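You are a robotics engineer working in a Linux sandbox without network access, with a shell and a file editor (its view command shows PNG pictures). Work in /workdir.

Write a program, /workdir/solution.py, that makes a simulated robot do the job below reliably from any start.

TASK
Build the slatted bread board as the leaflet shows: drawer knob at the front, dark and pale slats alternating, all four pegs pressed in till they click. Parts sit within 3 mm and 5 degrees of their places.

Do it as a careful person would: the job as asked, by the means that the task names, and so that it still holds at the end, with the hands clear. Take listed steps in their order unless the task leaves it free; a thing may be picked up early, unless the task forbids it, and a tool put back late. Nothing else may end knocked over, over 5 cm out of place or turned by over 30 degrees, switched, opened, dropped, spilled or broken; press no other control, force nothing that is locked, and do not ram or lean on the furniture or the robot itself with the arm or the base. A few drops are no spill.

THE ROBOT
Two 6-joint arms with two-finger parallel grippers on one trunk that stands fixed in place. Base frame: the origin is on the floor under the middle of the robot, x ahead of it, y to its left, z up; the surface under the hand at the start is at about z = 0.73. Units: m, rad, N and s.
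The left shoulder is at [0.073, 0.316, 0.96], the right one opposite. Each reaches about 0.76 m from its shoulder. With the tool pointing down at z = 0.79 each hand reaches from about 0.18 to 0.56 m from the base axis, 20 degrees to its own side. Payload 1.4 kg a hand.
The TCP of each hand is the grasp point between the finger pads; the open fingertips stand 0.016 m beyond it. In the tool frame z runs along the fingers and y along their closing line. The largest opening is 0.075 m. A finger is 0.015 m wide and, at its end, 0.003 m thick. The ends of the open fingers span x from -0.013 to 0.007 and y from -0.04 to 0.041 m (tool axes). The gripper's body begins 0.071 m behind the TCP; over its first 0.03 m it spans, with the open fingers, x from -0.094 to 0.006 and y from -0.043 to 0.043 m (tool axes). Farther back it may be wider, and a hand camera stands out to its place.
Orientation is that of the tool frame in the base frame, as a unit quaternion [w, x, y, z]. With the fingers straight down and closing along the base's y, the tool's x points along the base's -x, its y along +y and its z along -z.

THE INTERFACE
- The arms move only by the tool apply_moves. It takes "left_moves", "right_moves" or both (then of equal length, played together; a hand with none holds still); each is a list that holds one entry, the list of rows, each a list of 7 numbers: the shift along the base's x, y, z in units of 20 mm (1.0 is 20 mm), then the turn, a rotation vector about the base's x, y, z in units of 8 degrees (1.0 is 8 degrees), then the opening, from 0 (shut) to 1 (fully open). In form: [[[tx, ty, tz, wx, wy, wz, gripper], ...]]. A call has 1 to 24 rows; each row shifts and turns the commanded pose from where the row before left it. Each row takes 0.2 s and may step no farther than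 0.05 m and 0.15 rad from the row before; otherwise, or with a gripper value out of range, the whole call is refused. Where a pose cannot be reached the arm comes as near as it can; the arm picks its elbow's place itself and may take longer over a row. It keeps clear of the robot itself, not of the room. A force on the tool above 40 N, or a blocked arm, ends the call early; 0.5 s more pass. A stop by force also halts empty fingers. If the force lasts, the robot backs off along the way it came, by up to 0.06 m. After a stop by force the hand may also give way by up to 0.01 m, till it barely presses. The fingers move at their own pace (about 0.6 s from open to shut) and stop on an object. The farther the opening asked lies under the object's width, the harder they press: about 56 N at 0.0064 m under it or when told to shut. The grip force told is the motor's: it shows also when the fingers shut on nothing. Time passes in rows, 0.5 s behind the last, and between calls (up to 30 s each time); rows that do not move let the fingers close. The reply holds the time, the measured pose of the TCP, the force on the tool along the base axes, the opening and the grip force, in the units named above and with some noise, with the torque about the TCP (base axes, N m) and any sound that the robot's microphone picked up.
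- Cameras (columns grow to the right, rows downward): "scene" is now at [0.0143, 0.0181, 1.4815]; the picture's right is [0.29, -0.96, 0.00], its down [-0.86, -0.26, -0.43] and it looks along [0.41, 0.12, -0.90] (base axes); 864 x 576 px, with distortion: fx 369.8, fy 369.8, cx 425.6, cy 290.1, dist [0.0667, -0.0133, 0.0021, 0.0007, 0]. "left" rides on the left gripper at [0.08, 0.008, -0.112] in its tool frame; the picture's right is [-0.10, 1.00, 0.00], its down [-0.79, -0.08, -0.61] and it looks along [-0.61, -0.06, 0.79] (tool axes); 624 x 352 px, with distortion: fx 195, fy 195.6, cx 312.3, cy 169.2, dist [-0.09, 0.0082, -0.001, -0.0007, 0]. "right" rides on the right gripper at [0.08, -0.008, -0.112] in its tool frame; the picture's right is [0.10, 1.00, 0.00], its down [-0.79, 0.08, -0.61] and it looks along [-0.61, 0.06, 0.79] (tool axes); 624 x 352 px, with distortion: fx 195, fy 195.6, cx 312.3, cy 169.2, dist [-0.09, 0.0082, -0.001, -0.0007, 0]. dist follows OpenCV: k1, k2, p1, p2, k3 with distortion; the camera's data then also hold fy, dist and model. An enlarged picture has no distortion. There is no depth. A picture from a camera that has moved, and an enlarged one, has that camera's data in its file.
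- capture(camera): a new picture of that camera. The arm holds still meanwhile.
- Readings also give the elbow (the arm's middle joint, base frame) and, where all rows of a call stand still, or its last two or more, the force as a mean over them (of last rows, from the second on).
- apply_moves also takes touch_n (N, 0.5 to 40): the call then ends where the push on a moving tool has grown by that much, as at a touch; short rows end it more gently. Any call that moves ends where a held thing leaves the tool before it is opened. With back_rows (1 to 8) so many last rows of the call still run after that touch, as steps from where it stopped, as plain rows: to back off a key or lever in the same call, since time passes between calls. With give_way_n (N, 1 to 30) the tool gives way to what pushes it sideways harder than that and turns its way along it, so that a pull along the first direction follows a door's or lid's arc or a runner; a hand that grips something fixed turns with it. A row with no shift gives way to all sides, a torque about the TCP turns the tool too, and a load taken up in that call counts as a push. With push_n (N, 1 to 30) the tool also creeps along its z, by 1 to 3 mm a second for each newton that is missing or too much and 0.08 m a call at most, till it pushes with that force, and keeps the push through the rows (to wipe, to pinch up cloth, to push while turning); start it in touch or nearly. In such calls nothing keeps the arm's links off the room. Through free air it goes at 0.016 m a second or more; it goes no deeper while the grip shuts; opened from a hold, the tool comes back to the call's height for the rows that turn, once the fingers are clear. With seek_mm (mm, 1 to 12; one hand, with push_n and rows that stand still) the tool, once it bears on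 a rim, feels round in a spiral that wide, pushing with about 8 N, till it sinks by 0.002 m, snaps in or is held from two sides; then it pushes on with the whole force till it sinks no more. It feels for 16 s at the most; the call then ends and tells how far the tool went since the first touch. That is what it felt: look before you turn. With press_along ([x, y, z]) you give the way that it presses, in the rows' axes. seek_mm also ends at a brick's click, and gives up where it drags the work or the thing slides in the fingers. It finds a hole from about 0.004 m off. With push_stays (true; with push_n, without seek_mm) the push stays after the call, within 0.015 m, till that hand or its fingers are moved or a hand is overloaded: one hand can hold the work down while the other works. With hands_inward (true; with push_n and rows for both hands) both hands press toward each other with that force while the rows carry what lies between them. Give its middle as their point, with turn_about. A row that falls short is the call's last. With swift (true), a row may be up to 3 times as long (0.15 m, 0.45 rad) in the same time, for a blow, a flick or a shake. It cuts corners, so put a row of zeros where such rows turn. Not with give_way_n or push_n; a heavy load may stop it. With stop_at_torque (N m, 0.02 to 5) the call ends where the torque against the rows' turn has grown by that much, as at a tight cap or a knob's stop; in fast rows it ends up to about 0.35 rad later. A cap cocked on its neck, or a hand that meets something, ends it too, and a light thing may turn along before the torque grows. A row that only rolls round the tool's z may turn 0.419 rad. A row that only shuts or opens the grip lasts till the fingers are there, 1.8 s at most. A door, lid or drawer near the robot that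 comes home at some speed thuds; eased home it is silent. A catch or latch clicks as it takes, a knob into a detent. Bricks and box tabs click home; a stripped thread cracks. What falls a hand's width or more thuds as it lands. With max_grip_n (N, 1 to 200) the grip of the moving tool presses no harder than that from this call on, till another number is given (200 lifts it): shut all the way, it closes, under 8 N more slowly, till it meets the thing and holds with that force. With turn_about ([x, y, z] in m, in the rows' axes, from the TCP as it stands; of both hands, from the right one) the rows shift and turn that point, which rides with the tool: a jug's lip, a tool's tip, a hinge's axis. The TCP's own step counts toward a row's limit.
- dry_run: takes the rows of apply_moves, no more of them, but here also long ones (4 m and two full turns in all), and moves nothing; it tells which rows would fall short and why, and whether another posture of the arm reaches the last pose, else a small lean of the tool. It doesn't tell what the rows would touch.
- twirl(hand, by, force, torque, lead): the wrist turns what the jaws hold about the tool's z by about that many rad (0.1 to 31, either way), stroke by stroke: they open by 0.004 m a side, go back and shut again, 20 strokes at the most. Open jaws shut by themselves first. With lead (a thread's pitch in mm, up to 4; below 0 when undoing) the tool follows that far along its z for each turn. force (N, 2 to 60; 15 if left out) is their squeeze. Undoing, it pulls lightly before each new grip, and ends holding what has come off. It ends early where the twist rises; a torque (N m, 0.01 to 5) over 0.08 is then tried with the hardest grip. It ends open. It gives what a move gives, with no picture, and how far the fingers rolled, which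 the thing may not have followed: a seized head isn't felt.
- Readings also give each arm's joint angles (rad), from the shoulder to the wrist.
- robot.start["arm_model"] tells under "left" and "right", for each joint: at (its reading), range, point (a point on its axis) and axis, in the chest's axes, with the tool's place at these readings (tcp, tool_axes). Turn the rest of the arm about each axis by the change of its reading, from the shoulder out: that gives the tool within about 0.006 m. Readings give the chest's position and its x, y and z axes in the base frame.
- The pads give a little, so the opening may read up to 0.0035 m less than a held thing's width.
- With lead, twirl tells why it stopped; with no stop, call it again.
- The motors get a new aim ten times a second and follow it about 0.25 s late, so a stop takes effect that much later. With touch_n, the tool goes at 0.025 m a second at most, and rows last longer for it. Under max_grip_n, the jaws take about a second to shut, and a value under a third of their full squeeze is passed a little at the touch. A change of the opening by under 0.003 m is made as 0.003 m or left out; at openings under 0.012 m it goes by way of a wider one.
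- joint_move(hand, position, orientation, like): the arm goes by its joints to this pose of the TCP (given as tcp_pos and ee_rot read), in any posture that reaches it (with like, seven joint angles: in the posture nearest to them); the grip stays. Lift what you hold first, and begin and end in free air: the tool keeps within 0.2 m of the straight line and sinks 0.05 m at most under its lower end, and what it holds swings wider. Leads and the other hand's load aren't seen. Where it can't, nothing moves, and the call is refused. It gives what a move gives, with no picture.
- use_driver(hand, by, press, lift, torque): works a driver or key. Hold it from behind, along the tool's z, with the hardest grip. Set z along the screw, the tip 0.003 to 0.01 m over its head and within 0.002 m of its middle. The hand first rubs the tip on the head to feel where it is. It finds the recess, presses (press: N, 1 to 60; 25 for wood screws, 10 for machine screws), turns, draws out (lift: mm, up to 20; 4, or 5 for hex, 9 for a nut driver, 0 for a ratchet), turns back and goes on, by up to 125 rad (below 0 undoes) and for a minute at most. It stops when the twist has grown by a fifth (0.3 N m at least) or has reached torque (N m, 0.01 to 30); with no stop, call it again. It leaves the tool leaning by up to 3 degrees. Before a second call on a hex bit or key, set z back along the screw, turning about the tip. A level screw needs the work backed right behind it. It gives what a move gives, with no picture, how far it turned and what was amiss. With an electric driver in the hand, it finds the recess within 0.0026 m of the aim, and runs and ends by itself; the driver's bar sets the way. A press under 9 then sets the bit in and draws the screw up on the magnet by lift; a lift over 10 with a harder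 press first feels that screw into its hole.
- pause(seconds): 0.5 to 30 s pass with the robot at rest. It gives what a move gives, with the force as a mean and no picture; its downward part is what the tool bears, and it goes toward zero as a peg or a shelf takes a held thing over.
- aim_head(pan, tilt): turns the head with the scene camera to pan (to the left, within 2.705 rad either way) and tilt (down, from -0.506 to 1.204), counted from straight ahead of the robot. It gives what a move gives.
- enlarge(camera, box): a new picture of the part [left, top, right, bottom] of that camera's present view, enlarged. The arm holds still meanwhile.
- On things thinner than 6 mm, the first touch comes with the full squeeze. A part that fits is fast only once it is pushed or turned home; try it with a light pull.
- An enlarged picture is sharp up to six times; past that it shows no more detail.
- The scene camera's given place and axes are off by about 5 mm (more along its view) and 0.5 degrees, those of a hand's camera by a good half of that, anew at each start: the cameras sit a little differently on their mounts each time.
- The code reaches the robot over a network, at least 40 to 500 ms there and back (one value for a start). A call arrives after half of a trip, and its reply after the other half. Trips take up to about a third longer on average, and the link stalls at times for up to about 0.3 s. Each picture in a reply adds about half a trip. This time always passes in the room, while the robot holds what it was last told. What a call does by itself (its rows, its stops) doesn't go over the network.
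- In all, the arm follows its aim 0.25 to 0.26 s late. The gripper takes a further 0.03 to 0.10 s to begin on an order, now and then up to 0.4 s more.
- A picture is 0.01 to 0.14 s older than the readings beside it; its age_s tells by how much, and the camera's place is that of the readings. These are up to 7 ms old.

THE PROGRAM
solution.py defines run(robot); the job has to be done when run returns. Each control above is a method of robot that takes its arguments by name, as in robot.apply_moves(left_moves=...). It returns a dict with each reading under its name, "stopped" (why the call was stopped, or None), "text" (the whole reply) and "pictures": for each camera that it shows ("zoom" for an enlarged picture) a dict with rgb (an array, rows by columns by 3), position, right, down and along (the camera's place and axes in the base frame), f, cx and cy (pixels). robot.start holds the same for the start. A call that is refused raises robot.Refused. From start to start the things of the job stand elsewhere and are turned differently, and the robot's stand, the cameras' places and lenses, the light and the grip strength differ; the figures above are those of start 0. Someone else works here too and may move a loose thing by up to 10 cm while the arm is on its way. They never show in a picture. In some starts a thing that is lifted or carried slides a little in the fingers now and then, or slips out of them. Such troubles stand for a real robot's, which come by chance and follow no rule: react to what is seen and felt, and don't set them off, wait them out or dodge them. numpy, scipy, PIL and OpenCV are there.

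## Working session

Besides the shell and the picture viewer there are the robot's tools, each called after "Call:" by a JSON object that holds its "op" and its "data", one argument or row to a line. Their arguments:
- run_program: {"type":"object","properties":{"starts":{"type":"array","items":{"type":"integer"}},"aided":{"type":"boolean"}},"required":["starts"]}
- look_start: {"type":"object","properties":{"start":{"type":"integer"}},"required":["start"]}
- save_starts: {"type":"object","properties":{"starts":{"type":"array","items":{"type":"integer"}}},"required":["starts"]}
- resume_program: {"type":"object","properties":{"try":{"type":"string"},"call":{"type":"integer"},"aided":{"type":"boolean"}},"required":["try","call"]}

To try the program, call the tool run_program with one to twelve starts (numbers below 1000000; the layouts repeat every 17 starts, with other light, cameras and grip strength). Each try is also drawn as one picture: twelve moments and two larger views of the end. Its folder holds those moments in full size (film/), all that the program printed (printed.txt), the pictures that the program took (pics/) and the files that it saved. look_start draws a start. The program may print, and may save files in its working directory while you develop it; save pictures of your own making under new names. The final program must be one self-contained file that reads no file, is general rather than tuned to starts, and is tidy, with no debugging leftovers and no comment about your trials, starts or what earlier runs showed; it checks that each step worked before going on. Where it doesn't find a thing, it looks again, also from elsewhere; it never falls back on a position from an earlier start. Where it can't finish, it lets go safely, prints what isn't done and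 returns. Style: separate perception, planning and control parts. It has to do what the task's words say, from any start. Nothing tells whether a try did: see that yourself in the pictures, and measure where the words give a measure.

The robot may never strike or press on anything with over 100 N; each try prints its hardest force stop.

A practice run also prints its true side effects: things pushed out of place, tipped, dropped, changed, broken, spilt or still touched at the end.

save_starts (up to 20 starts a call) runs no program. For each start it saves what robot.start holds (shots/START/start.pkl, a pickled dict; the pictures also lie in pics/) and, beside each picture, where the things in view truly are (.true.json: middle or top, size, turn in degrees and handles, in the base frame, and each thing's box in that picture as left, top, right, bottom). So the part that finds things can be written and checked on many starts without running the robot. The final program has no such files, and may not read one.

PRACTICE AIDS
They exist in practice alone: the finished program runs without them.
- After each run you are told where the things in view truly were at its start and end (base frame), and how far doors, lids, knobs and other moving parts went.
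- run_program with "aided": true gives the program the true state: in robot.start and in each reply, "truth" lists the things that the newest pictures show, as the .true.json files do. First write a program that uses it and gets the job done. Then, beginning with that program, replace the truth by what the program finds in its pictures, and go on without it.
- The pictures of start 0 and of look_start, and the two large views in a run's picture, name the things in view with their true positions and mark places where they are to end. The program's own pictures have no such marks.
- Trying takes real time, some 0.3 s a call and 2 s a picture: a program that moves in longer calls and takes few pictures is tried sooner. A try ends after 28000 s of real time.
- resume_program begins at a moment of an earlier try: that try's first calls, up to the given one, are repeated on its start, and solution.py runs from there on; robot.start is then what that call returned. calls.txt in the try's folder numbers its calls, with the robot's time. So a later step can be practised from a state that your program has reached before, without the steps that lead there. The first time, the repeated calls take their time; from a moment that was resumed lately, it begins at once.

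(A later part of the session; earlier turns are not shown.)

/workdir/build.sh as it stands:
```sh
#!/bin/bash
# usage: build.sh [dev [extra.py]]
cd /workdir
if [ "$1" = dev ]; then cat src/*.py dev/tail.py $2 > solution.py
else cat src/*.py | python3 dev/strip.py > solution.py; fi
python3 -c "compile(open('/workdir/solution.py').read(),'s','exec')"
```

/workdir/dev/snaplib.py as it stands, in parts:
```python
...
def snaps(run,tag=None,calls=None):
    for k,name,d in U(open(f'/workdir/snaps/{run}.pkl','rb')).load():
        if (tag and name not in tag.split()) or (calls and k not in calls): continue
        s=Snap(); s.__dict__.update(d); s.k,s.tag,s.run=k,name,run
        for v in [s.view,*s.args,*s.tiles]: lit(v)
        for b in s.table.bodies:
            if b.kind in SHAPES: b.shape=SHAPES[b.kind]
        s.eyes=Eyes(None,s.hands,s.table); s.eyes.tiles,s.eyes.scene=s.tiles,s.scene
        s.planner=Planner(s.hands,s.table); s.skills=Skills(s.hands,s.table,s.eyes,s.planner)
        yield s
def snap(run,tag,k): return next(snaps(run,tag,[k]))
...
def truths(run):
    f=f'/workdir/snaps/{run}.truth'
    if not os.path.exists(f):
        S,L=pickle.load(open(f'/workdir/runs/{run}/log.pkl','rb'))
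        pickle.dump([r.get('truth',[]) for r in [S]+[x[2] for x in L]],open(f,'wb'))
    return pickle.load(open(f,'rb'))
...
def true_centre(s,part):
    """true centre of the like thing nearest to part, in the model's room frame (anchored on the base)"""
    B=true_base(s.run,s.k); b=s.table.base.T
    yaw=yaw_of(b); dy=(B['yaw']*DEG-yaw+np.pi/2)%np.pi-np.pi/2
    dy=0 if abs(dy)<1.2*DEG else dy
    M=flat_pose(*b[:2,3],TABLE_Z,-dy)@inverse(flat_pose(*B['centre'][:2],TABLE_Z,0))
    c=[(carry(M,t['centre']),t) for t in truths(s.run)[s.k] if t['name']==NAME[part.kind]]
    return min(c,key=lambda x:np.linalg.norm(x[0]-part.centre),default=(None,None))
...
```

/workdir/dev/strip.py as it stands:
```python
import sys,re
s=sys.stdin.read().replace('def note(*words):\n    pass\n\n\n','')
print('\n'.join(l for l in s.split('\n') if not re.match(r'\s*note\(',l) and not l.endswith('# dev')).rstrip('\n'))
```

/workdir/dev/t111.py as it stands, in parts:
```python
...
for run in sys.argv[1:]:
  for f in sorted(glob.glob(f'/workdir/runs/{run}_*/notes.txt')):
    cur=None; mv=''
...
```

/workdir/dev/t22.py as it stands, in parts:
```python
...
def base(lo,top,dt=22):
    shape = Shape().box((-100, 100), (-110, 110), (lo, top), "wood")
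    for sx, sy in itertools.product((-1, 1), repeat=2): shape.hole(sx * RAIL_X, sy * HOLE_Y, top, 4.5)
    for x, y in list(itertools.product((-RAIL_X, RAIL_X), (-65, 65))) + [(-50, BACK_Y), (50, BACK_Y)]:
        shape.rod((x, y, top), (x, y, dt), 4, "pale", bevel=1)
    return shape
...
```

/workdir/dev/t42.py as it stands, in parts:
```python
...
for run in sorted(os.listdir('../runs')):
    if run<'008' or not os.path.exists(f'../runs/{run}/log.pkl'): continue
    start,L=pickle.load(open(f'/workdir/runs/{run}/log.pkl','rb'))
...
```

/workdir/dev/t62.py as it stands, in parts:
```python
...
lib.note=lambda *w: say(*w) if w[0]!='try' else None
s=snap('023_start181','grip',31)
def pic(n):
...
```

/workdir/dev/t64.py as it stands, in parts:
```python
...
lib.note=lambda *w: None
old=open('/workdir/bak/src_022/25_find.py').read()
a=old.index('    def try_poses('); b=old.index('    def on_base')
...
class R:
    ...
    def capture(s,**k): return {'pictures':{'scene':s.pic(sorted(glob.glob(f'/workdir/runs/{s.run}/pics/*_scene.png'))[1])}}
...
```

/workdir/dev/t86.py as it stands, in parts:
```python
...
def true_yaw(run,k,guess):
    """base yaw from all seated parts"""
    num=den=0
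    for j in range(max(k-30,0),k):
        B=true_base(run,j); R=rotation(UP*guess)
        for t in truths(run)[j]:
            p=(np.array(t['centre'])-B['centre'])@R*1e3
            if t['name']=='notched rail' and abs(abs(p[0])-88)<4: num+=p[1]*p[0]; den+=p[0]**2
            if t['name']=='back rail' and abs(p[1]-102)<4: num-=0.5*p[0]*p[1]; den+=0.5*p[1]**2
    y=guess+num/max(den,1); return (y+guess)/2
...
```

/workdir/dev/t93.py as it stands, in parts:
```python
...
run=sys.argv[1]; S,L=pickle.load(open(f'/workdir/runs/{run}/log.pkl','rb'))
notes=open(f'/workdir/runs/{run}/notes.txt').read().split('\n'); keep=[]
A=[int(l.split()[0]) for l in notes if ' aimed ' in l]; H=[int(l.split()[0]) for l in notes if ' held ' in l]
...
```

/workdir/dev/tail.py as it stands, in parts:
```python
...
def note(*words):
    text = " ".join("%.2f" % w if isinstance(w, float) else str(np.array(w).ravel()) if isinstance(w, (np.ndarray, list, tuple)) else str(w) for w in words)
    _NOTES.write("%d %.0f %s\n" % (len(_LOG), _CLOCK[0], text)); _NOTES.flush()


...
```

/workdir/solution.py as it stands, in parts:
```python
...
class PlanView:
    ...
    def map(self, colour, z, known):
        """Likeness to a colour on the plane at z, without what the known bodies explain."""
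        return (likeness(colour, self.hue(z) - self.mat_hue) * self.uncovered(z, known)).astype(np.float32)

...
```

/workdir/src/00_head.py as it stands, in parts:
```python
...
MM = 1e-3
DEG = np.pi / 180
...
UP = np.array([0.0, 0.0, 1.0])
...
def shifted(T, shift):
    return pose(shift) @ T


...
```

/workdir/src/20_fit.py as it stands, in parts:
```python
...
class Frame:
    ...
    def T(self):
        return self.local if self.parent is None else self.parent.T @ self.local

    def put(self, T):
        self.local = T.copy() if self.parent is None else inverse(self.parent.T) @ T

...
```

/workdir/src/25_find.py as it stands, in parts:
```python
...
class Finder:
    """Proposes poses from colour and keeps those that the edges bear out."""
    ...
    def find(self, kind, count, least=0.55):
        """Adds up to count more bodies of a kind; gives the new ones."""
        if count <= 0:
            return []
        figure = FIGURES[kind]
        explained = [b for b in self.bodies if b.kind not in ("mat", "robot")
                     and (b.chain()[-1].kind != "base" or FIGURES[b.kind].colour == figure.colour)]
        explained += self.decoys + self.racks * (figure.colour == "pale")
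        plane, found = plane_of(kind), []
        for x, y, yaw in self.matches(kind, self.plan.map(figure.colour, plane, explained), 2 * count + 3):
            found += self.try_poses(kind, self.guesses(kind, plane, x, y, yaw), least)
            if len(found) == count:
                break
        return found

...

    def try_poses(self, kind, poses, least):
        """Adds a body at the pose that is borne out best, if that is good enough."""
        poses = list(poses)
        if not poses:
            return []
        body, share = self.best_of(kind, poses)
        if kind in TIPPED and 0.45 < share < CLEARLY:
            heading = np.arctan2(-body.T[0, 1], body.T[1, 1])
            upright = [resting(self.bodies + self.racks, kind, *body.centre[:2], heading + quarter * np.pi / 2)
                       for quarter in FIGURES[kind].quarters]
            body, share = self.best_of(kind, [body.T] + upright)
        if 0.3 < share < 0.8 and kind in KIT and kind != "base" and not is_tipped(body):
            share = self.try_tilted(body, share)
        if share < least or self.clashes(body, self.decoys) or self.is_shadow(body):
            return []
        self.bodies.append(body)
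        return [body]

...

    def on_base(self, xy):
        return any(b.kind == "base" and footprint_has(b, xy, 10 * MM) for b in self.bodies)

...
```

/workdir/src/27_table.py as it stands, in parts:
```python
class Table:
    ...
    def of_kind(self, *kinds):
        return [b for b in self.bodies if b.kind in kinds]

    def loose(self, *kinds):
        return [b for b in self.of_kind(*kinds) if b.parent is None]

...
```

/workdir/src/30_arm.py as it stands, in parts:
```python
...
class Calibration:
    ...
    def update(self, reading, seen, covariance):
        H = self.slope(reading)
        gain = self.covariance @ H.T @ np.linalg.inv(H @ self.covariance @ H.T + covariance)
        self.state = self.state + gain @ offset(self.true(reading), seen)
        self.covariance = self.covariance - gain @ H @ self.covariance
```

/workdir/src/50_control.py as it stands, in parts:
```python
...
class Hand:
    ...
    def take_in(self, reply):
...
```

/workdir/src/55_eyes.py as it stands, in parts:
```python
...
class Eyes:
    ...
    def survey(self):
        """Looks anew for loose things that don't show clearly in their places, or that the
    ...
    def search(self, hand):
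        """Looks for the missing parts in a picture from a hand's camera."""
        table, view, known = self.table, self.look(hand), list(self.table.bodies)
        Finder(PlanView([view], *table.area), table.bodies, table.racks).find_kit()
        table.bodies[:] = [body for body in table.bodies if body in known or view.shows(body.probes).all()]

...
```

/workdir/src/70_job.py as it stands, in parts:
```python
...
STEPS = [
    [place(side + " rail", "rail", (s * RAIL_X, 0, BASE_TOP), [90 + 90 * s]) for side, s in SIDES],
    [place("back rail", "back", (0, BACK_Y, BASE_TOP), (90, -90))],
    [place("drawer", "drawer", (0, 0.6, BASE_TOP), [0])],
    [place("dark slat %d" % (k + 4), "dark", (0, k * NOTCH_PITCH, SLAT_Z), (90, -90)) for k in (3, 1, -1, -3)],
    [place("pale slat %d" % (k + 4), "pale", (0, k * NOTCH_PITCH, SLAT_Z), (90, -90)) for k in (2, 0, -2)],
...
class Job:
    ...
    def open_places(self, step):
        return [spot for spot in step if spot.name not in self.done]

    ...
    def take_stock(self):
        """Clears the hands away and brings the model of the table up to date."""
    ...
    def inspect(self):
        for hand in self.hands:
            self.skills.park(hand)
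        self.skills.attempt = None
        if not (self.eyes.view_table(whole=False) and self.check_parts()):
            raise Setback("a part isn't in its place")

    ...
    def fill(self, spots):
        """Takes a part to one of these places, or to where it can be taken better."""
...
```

```bash
cd /workdir/dev; grep -H "found rail\|found back\|rail slipped\|back slipped" ../runs/01[0-9]_*/notes.txt ../runs/02[01]_*/notes.txt | sed 's#../runs/##; s#/notes.txt##' | cut -c1-130; cat > t65.py <<'EOF'
from snaplib import *
import lib,textwrap,re
lib.note=lambda *w: None
old=open('/workdir/bak/src_022/25_find.py').read()
a=old.index('    def try_poses('); b=old.index('    def on_base')
ns=dict(lib.__dict__); exec(textwrap.dedent(old[a:b]),ns); OLD=ns['try_poses']; NEW=Finder.try_poses
for run in sys.argv[1:]:
    calls={int(l.split()[0]) for l in open(f'/workdir/runs/{run}/notes.txt') if re.search('(found|gone) (rail|back)',l)}
    if not calls or not os.path.exists(f'/workdir/snaps/{run}.pkl'): continue
    res={}
    for name,f in (('old',OLD),('new',NEW)):
        Finder.try_poses=f
        for s in snaps(run,'survey',sorted(calls)[:2]):
            s.table.__dict__.setdefault('lost',[]); before=list(s.table.bodies)
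            try: s.eyes.survey()
            except Exception as x: print(run,s.k,name,'error',repr(x)[:70]); continue
            out=[]
            for b in s.table.loose('rail','back'):
                if b in before: continue
                try: c,t=true_centre(s,b); tr=(np.round((b.centre-c)/MM).tolist(),t['yaw'],t.get('tilt'))
                except Exception: tr=None
                out.append((b.kind,np.round(b.centre/MM).tolist(),round(np.arctan2(-b.T[0,1],b.T[1,1])/DEG),round(float(b.T[2,2]),2),'err/true',tr))
            print(run,s.k,name,out,flush=True)
EOF
R=$(ls ../snaps | grep "^01[0-9]_start[0-9]*.pkl" | sed 's/.pkl//'); A=$(echo "$R" | awk 'NR%2'); B=$(echo "$R" | awk 'NR%2==0'); (timeout 420 python3 t65.py $A > t65a.txt 2>&1 &); timeout 420 python3 t65.py $B > t65b.txt 2>&1; for i in $(seq 200); do pgrep -f t65.py >/dev/null || break; sleep 1; done; cat t65a.txt t65b.txt | sort -s -k1,2 | cut -c1-220
```

```text
010_start11:65 100 SETBACK the rail slipped out of the fingers
010_start11:71 107 found rail [397.4 -75.6 761.1] 34.46 [-0.  -0.  57.3]
010_start16:24 41 found rail [344.7 -67.8 755. ] -82.23 [-0.   0.  57.3]
010_start3:148 225 found back [440.3  15.9 761.8] -104.78 [ 6.4  0.1 56.9]
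010_start6:65 99 SETBACK the rail slipped out of the fingers
010_start6:71 104 found rail [452.1 -20.8 761.1] 44.08 [-0.  -0.  57.3]
011_start25:143 208 found rail [452.9 112.3 756.2] -78.41 [-57.3   0.    0. ]
011_start27:23 40 found rail [ 365.5 -162.2  755. ] -88.87 [-0.   0.  57.3]
011_start29:52 74 found rail [420.3  34.8 760.4] 90.37 [-0.  -7.1 56.9]
012_start34:62 101 SETBACK the rail slipped out of the fingers
012_start34:69 107 found rail [443.8 274.8 768.3] -88.77 [ 0.7 -0.7 57.3]
012_start41:41 69 found rail [484.2 119.9 764.5] -14.89 [-0.4  2.8 57.2]
012_start43:94 130 SETBACK the back slipped out of the fingers
012_start43:101 136 found back [555.1 425.7 755. ] -0.20 [ 0.  -0.  57.3]
013_start55:42 62 found rail [475.5 247.1 761. ] -90.00 [ 0.   0.  57.3]
013_start63:141 253 SETBACK the back slipped out of the fingers
013_start63:147 260 found back [536.1 404.5 755. ] -6.68 [ 0.  -0.  57.3]
015_start68:26 39 found rail [357.  -38.2 755. ] -92.74 [ 0.   0.  57.3]
015_start73:26 43 found rail [ 389.9 -197.1  755. ] -88.24 [ 0.   0.  57.3]
015_start74:118 175 SETBACK the back slipped out of the fingers
015_start74:124 179 found back [447.7 227.8 778.9] 75.69 [  2.  -18.6  54.2]
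015_start81:64 93 SETBACK the rail slipped out of the fingers
015_start81:71 99 found rail [ 417.3 -215.3  755. ] -108.69 [ 0.   0.  57.3]
015_start84:49 76 found rail [ 339.2 -109.8  755. ] -82.92 [-0.   0.  57.3]
016_start105:26 38 found rail [307.4  14.2 747. ] -164.18 [-0.   0.  57.3]
016_start105:35 57 SETBACK the rail slipped out of the fingers
016_start109:26 50 found rail [409.4 -79.1 755. ] -91.12 [-0.   0.  57.3]
017_start129:25 39 SETBACK the rail slipped out of the fingers
017_start129:32 44 found rail [ 366.  -139.9  755. ] -90.12 [-0.   0.  57.3]
019_start156:26 53 SETBACK the rail slipped out of the fingers
019_start156:33 60 found rail [361.5   4.8 747. ] 173.61 [-0.  -0.  57.3]
019_start158:148 225 found rail [466.4 -14.5 756.1] 91.46 [-57.3  -0.   -0. ]
021_start168:120 212 found rail [391.8 113.3 770. ] -90.26 [ 8.1 -1.  56.7]
010_start11 71 old error AttributeError("'Body' object has no attribute 'misses'")
010_start11 71 new error AttributeError("'Body' object has no attribute 'misses'")
010_start16 24 old error AttributeError("'Body' object has no attribute 'misses'")
010_start16 24 new error AttributeError("'Body' object has no attribute 'misses'")
010_start3 148 old error AttributeError("'Body' object has no attribute 'misses'")
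010_start3 148 new error AttributeError("'Body' object has no attribute 'misses'")
010_start6 71 old error AttributeError("'Body' object has no attribute 'misses'")
010_start6 71 new error AttributeError("'Body' object has no attribute 'misses'")
012_start34 69 old [('rail', [444.0, 275.0, 768.0], -89, 1.0, 'err/true', ([-4.0, -1.0, 7.0], -89.0, 0))]
012_start34 69 new [('rail', [444.0, 275.0, 768.0], -89, 1.0, 'err/true', ([-4.0, -1.0, 7.0], -89.0, 0))]
012_start41 41 old [('rail', [484.0, 120.0, 765.0], -15, 1.0, 'err/true', ([1.0, 0.0, -0.0], -15.0, 3))]
012_start41 41 new [('rail', [484.0, 120.0, 764.0], -15, 1.0, 'err/true', ([2.0, 0.0, -1.0], -15.0, 3))]
012_start43 101 old [('back', [555.0, 426.0, 755.0], 0, 1.0, 'err/true', ([-0.0, 1.0, 0.0], -90.0, 0))]
012_start43 101 new [('back', [555.0, 426.0, 755.0], 0, 1.0, 'err/true', ([-0.0, 1.0, 0.0], -90.0, 0))]
013_start55 42 old []
013_start55 42 new [('rail', [476.0, 246.0, 764.0], -90, 1.0, 'err/true', ([2.0, 1.0, -2.0], -90.0, 3))]
013_start63 147 old [('back', [536.0, 405.0, 755.0], 173, 1.0, 'err/true', ([-0.0, 2.0, 0.0], -97.0, 0))]
013_start63 147 new [('back', [536.0, 405.0, 755.0], 173, 1.0, 'err/true', ([-0.0, 2.0, 0.0], -97.0, 0))]
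015_start74 124 old [('back', [473.0, 234.0, 755.0], 83, 1.0, 'err/true', ([2.0, -0.0, 0.0], -7.0, 0))]
015_start74 124 new [('back', [473.0, 234.0, 755.0], 83, 1.0, 'err/true', ([2.0, -0.0, 0.0], -7.0, 0))]
015_start81 71 old [('rail', [417.0, -215.0, 755.0], -109, 1.0, 'err/true', ([-2.0, 1.0, 0.0], -108.0, 0))]
015_start81 71 new [('rail', [417.0, -215.0, 755.0], -109, 1.0, 'err/true', ([-2.0, 1.0, 0.0], -108.0, 0))]
015_start84 49 old [('rail', [339.0, -110.0, 755.0], -83, 1.0, 'err/true', ([-0.0, -0.0, 0.0], -83.0, 0))]
015_start84 49 new [('rail', [339.0, -110.0, 755.0], -83, 1.0, 'err/true', ([-0.0, -0.0, 0.0], -83.0, 0))]
016_start105 26 old [('rail', [307.0, 14.0, 747.0], -164, 1.0, 'err/true', ([0.0, -2.0, 0.0], -165.0, 0))]
016_start105 26 new [('rail', [307.0, 14.0, 747.0], -164, 1.0, 'err/true', ([0.0, -2.0, 0.0], -165.0, 0))]
016_start105 42 old [('rail', [440.0, -18.0, 761.0], 131, 1.0, 'err/true', ([-0.0, -1.0, 0.0], 131.0, 0))]
016_start105 42 new [('rail', [440.0, -18.0, 761.0], 131, 1.0, 'err/true', ([-0.0, -1.0, 0.0], 131.0, 0))]
```

```bash
cd /workdir/dev; cat > t66.py <<'EOF'
from snaplib import *
for run,k in (('011_start25',143),('019_start158',148)):
    try: print(run,[(t['centre'],t['yaw'],t.get('tilt')) for t in truths(run)[k] if t['name']=='notched rail'])
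    except Exception as x: print(run,repr(x)[:80])
EOF
timeout 60 python3 t66.py; cat > x181.py <<'EOF'
LIMIT = 780


def DEV(job):
    for hand in job.hands:
        hand.parked = False
    job.take_stock()
    job.take_stock()
    note("rails", [r.centre / MM for r in job.table.of_kind("rail")])
    del STEPS[1:]
    for _ in range(4):
        spots = job.open_places(STEPS[0])
        if spots and not job.done:
            job.fill(spots)
    job.inspect()
    print("checked", job.checked)
EOF
cd ..; ./build.sh dev dev/x181.py
```

```text
011_start25 [([0.444, 0.115, 0.756], -77.0, 90), ([0.443, 0.029, 0.756], -64.0, 90)]
019_start158 [([0.466, -0.008, 0.756], 81.0, 90), ([0.388, -0.231, 0.755], -86.0, 0)]
```

Call:
{"op": "resume_program", "data": {
  "try": "022_start181",
  "call": 50,
  "aided": true
}}

```text
start 181: the program crashed; ended at 97 s after 0 calls; force stops 0; side effects: none; picture: runs/025_start181/film.png
truly, at the start (base frame, m): bread board base middle [0.453, -0.024, 0.741], turned -93.0 degrees; notched rail middle [0.323, -0.205, 0.755], turned -90.0 degrees; notched rail middle [0.323, -0.271, 0.755], turned -90.0 degrees; back rail middle [0.548, 0.32, 0.755], turned -90.0 degrees; crumb drawer middle [0.317, -0.397, 0.755], turned 92.0 degrees; dark slat middle [0.258, 0.32, 0.752], turned -90.0 degrees; pale slat middle [0.422, 0.32, 0.752], turned -90.0 degrees; dark slat middle [0.299, 0.32, 0.752], turned -90.0 degrees; pale slat middle [0.34, 0.32, 0.752], turned -90.0 degrees; dark slat middle [0.381, 0.32, 0.752], turned -90.0 degrees; pale slat middle [0.504, 0.32, 0.752], turned -90.0 degrees; dark slat middle [0.463, 0.32, 0.752], turned -90.0 degrees; keeper strip middle [0.47, -0.332, 0.75], turned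 0.0 degrees; keeper strip middle [0.52, -0.332, 0.75], turned 0.0 degrees; locking peg middle [0.28, 0.16, 0.769], turned -90.0 degrees; locking peg middle [0.35, 0.16, 0.769], turned -90.0 degrees
truly, at the end (base frame, m): bread board base middle [0.453, -0.024, 0.741], turned -93.0 degrees; notched rail middle [0.438, 0.03, 0.761], turned -113.0 degrees; notched rail middle [0.323, -0.271, 0.755], turned -90.0 degrees; back rail middle [0.548, 0.32, 0.755], turned -90.0 degrees; crumb drawer middle [0.317, -0.397, 0.755], turned 92.0 degrees; dark slat middle [0.258, 0.32, 0.752], turned -90.0 degrees; pale slat middle [0.422, 0.32, 0.752], turned -90.0 degrees; dark slat middle [0.299, 0.32, 0.752], turned -90.0 degrees; pale slat middle [0.34, 0.32, 0.752], turned -90.0 degrees; dark slat middle [0.381, 0.32, 0.752], turned -90.0 degrees; pale slat middle [0.504, 0.32, 0.752], turned -90.0 degrees; dark slat middle [0.463, 0.32, 0.752], turned -90.0 degrees; keeper strip middle [0.47, -0.332, 0.75], turned 0.0 degrees; keeper strip middle [0.52, -0.332, 0.75], turned 0.0 degrees; locking peg middle [0.28, 0.16, 0.769], turned -90.0 degrees; locking peg middle [0.35, 0.16, 0.769], turned -90.0 degrees
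in ("left", "right")]
                  ~~~~^^^^^^^^^^^^^
  File "solution.py", line 1680, in __init__
    self.lens = start["pictures"][side]
                ~~~~~~~~~~~~~~~~~^^^^^^
KeyError: 'left'

Traceback (most recent call last):
  File "solution.py", line 2989, in run
    print("done", len(job.done), "clicked", len(job.clicked), "real %.0f" % (time.time() - t0), "MB", resource.getrusage(resource.RUSAGE_SELF).ru_maxrss // 1024)
                      ^^^^^^^^
AttributeError: 'NoneType' object has no attribute 'done'
```

```bash
cd /workdir/dev; grep -l "capture(camera=side\|capture(camera=s" *.py; cat >> x181.py <<'EOF'


_Recorder = Recorder


class Recorder(_Recorder):
    def __init__(self, robot):
        super().__init__(robot)
        self.start = dict(robot.start)
        self.start["pictures"] = {side: robot.capture(camera=side)["pictures"][side] for side in ("left", "right")}
        print(sorted(self.start))
EOF
for f in $(grep -l "class Resumed\|arm_model" *.py); do echo == $f; done; ls -t *.py | head -20; python3 - <<'EOF'
import pickle
s=pickle.load(open('/workdir/runs/025_start181/log.stream','rb')); print(sorted(s)); print(s['arm_model']['left']['tcp'], s['left_tcp_pos'], s['chest position'])
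EOF
```

```text
== t15.py
== t2.py
== t50.py
== t52.py
== t7.py
== t80.py
== t9.py
x181.py
t66.py
t65.py
t64.py
t63.py
_e.py
t62.py
t61.py
x150.py
t60.py
t121.py
tail.py
x5.py
t120.py
t119.py
ed.py
t118.py
t117.py
t116.py
t115.py
['arm_model', 'chest axes', 'chest position', 'head pan, tilt', "left joints allow a turn about the tool's z of", 'left_ee_rot', 'left_elbow', 'left_finger_force', 'left_joint angles', 'left_tcp_pos', 'left_torque', 'left_width', 'left_wrist_force', 'pictures', 'right_ee_rot', 'right_elbow', 'right_finger_force', 'right_joint angles', 'right_tcp_pos', 'right_torque', 'right_width', 'right_wrist_force', 'stopped', 'text', 'time_s', 'truth']
[0.2776, 0.4375, 0.0229] [0.2987, 0.4173, 1.1607] [0.0, -0.0, 0.96]
```

```bash
cd /workdir/dev; cat x5.py | head -40
```

```text
class _U(pickle.Unpickler):
    def find_class(s, m, n):
        return globals()[n] if m == "lib" else super().find_class(m, n)


def run(robot):
    d = _U(open("/workdir/tmp/state.pkl", "rb")).load()
    rec = Recorder(robot); rec.start = d["start"]; t0 = time.time()
    job = Job(rec)
    job.table.__dict__.update(d["table"].__dict__)
    job.hands[:] = d["hands"]
    for h in job.hands:
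        h.robot, h.reply = rec, d["replies"][h.side]
    for v in d["tiles"] + [v for a in d["args"] if isinstance(a, list) for v in a if isinstance(v, View)]:
        v.image = cv2.GaussianBlur(v.rgb.astype(np.float32), (0, 0), 0.7)
    job.eyes.tiles, job.eyes.scene, job.eyes.lens = d["tiles"], d["scene"], d["lens"]
    job.eyes.board_seen = job.table.base.T
    job.done, job.checked = d["done"], d["checked"]
    try:
        pickle.dump(d["start"], _STREAM)
        job.eyes.board_seen = job.table.base.T
        del STEPS[5:]
        Skills.press = lambda self, peg: True
        job.work()
    except Exception:
        note(traceback.format_exc()); print(traceback.format_exc()[-300:])
    finally:
        print(len(job.done), "real %.0f" % (time.time() - t0))
```

```bash
cd /workdir/dev; python3 - <<'EOF'
from snaplib import *
import json,types,sys
s=snap('023_start181','grip',31)
S,L=pickle.load(open('/workdir/runs/023_start181/log.pkl','rb'))
t=s.table
rail=s.args[0].part; rail.put(shifted(t.base.T@STEPS[0][1].seats[0],UP*30*MM))
lens=[r for n,k,r in L if n=='capture'][0]['pictures']['scene']
pickle.dump(dict(start=S,table=t,hands=s.hands,scene=s.scene,lens=lens),open('/workdir/tmp/state.pkl','wb'))
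print([h.calibrated for h in s.hands])
EOF
cat > x181.py <<'EOF'
LIMIT = 780


class _U(pickle.Unpickler):
    def find_class(s, m, n):
        return globals()[n] if m == "lib" else super().find_class(m, n)


def run(robot):
    d = _U(open("/workdir/tmp/state.pkl", "rb")).load()
    rec = Recorder(robot); rec.start = d["start"]; t0 = time.time()
    job = Job(rec)
    job.table.__dict__.update(d["table"].__dict__)
    job.hands[:] = d["hands"]
    for h in job.hands:
        h.robot = rec; h.take_in(robot.start); h.command = h.seen_at = h.reading; h.parked = True
    job.eyes.scene, job.eyes.lens, job.eyes.board_seen = d["scene"], d["lens"], job.table.base.T
    try:
        pickle.dump(d["start"], _STREAM)
        job.take_stock()
        for _ in range(3):
            if not job.done:
                job.fill(STEPS[0])
        job.inspect()
    except Exception:
        note(traceback.format_exc()); print(traceback.format_exc()[-300:])
    finally:
        print(list(job.done), job.checked, "real %.0f" % (time.time() - t0))
EOF
cd ..; ./build.sh dev dev/x181.py
```

```text
[False, True]
```

Call:
{"op": "resume_program", "data": {
  "try": "022_start181",
  "call": 50,
  "aided": true
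}}

```text
start 181: the program ran to its end; ended at 172 s after 30 calls; force stops 0; side effects: none; picture: runs/026_start181/film.png
truly, at the start (base frame, m): bread board base middle [0.453, -0.024, 0.741], turned -93.0 degrees; notched rail middle [0.323, -0.205, 0.755], turned -90.0 degrees; notched rail middle [0.323, -0.271, 0.755], turned -90.0 degrees; back rail middle [0.548, 0.32, 0.755], turned -90.0 degrees; crumb drawer middle [0.317, -0.397, 0.755], turned 92.0 degrees; dark slat middle [0.258, 0.32, 0.752], turned -90.0 degrees; pale slat middle [0.422, 0.32, 0.752], turned -90.0 degrees; dark slat middle [0.299, 0.32, 0.752], turned -90.0 degrees; pale slat middle [0.34, 0.32, 0.752], turned -90.0 degrees; dark slat middle [0.381, 0.32, 0.752], turned -90.0 degrees; pale slat middle [0.504, 0.32, 0.752], turned -90.0 degrees; dark slat middle [0.463, 0.32, 0.752], turned -90.0 degrees; keeper strip middle [0.47, -0.332, 0.75], turned 0.0 degrees; keeper strip middle [0.52, -0.332, 0.75], turned 0.0 degrees; locking peg middle [0.28, 0.16, 0.769], turned -90.0 degrees; locking peg middle [0.35, 0.16, 0.769], turned -90.0 degrees
truly, at the end (base frame, m): bread board base middle [0.453, -0.024, 0.741], turned -93.0 degrees; notched rail middle [0.448, -0.111, 0.761], turned 86.0 degrees; notched rail middle [0.323, -0.271, 0.755], turned -90.0 degrees; back rail middle [0.548, 0.32, 0.755], turned -90.0 degrees; crumb drawer middle [0.317, -0.397, 0.755], turned 92.0 degrees; dark slat middle [0.258, 0.32, 0.752], turned -90.0 degrees; pale slat middle [0.422, 0.32, 0.752], turned -90.0 degrees; dark slat middle [0.299, 0.32, 0.752], turned -90.0 degrees; pale slat middle [0.34, 0.32, 0.752], turned -90.0 degrees; dark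 slat middle [0.381, 0.32, 0.752], turned -90.0 degrees; pale slat middle [0.504, 0.32, 0.752], turned -90.0 degrees; dark slat middle [0.463, 0.32, 0.752], turned -90.0 degrees; keeper strip middle [0.47, -0.332, 0.75], turned 0.0 degrees; keeper strip middle [0.52, -0.332, 0.75], turned 0.0 degrees; locking peg middle [0.28, 0.16, 0.769], turned -90.0 degrees; locking peg middle [0.35, 0.16, 0.769], turned -90.0 degrees
['right rail'] {'right rail'} real 142
```

```bash
cd /workdir; ./build.sh; cp -r src bak/src_final; diff bak/solution_022.py solution.py; awk 'length>112' solution.py; grep -n "note(\|# dev\|pickle\|open(\|truth\|LIMIT" solution.py; python3 -B -c "import solution; print('imports', callable(solution.run))"; python3 - <<'EOF'
import numpy as np
# true end places from run 022 (mm, deg): base, rails, back, drawer, slats, keepers, pegs
D={176:"403 25 -90|403 -63 90|402 113 -90|505 26 90|384 25 -89|481 26 90|403 25 -90|429 26 -90|455 25 90|377 25 -90|351 25 -90|324 26 -90|403 -63 90|402 113 -90|501 -63|501 113",
177:"405 130 -89|403 218 -89|407 42 91|507 133 91|388 131 -89|483 132 91|405 130 91|431 131 91|457 132 91|378 130 91|353 130 -89|327 129 -89|407 42 -89|403 218 91|505 44|309 40",
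178:"396 65 -91|394 -23 89|397 153 -91|498 63 89|378 65 -91|474 63 89|396 66 -91|422 65 89|448 65 89|370 66 89|344 65 -91|318 67 -91|394 -23 89|397 153 -91|495 152|296 -21",
179:"396 69 -88|398 -19 92|393 157 -88|498 71 92|377 69 -88|474 71 92|396 69 -88|422 70 92|448 70 92|370 67 91|344 68 -88|317 67 -88|398 -19 92|394 157 -88|496 -17|491 159",
180:"399 30 -89|398 118 -89|401 -58 91|502 31 91|382 30 -89|477 32 91|400 30 -89|425 31 -89|452 31 -89|374 30 -89|347 30 -89|321 29 -89|400 -58 91|398 117 -89|496 119|303 -60",
182:"406 72 -89|404 159 -88|408 -17 91|508 74 91|387 71 -88|484 73 91|406 71 -89|432 72 91|458 72 91|380 70 91|354 70 -89|328 70 -89|408 -17 -89|404 160 91|506 -14|306 157",
183:"404 -26 -85|411 -114 95|397 62 -86|506 -18 95|385 -26 -85|482 -19 -85|404 -26 95|430 -24 -85|456 -22 -85|378 -28 -85|352 -30 -85|327 -31 -85|411 -113 94|397 62 94|509 -106|495 70",
184:"404 80 -90|405 168 -90|404 -8 90|506 80 90|386 80 -90|482 80 90|405 80 90|431 79 90|457 79 90|379 79 90|352 80 -90|326 79 90|404 -8 -90|404 168 90|502 168|502 -8",
185:"395 52 -88|398 -36 92|392 140 -88|497 55 92|376 52 -88|473 55 92|395 52 -88|421 53 -88|447 53 -88|369 51 -88|343 50 -88|317 49 -88|398 -36 92|392 140 92|300 -39|496 -33"}
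side=[(0,88),(0,-88)]; N=[side]*2+[[(102,0)],[(-18.5,0)]]+[[(26*k,0) for k in range(-3,4)]]*7+[side]*2+[[(a,b) for a in(98,-98) for b in(88,-88)]]*2
for s,t in D.items():
    r=[list(map(float,p.split())) for p in t.split('|')]; b=r[0]; a=np.radians(b[2]+90); R=np.array([[np.cos(a),-np.sin(a)],[np.sin(a),np.cos(a)]])
    e=[np.linalg.norm((np.array(p[:2])-b[:2])@R-np.array(n),axis=1).min() for p,n in zip(r[1:],N)]
    print(s,'worst %.1f mm'%max(e),'worst %d deg'%max(abs((p[2]-b[2]+90)%180-90) for p in r[1:] if len(p)>2))
EOF
cd dev; timeout 200 python3 mock.py 0 012_start50 012_start45 | tail -3
```

```text
770a771
> CLEARLY = 0.82  # share of a body's edges
781a783,786
> def is_tipped(body):
>     return body.kind in TIPPED and body.T[2, 2] < 0.5
> 
> 
884,885c889,890
<         options = [Body(kind, T) for T in poses]
<         if not options:
---
>         poses = list(poses)
>         if not poses:
887,891c892,898
<         shares = [self.settle(body) for body in options]
<         best = np.argmax([s + 0.1 * on_rack(b) - 0.25 * (s > 0.3 and self.unsound(b))
<                           for s, b in zip(shares, options)])
<         body, share = options[best], shares[best]
<         if 0.3 < share < 0.8 and kind in KIT and kind != "base":
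---
>         body, share = self.best_of(kind, poses)
>         if kind in TIPPED and 0.45 < share < CLEARLY:
>             heading = np.arctan2(-body.T[0, 1], body.T[1, 1])
>             upright = [resting(self.bodies + self.racks, kind, *body.centre[:2], heading + quarter * np.pi / 2)
>                        for quarter in FIGURES[kind].quarters]
>             body, share = self.best_of(kind, [body.T] + upright)
>         if 0.3 < share < 0.8 and kind in KIT and kind != "base" and not is_tipped(body):
897a905,915
>     def best_of(self, kind, poses):
>         """The body that fits best from some rough poses, and how well.
> 
>         A rail on its side counts for less: it shows few edges, and a shadow may pass for one.
>         """
>         bodies = [Body(kind, T) for T in poses]
>         shares = [self.settle(body) - 0.17 * is_tipped(body) for body in bodies]
>         best = np.argmax([s + 0.1 * on_rack(b) - 0.25 * (s > 0.3 and self.unsound(b))
>                           for s, b in zip(shares, bodies)])
>         return bodies[best], shares[best]
> 
1795d1812
< CLEARLY = 0.82  # share of a body's edges
imports True
176 worst 1.4 mm worst 1 deg
177 worst 2.0 mm worst 0 deg
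178 worst 1.0 mm worst 0 deg
179 worst 1.8 mm worst 1 deg
180 worst 1.5 mm worst 0 deg
182 worst 1.5 mm worst 1 deg
183 worst 1.9 mm worst 1 deg
184 worst 1.4 mm worst 0 deg
185 worst 0.8 mm worst 0 deg
012_start50 True sim 835 calls 340 cpu 70
012_start45 True sim 771 calls 317 cpu 52
```

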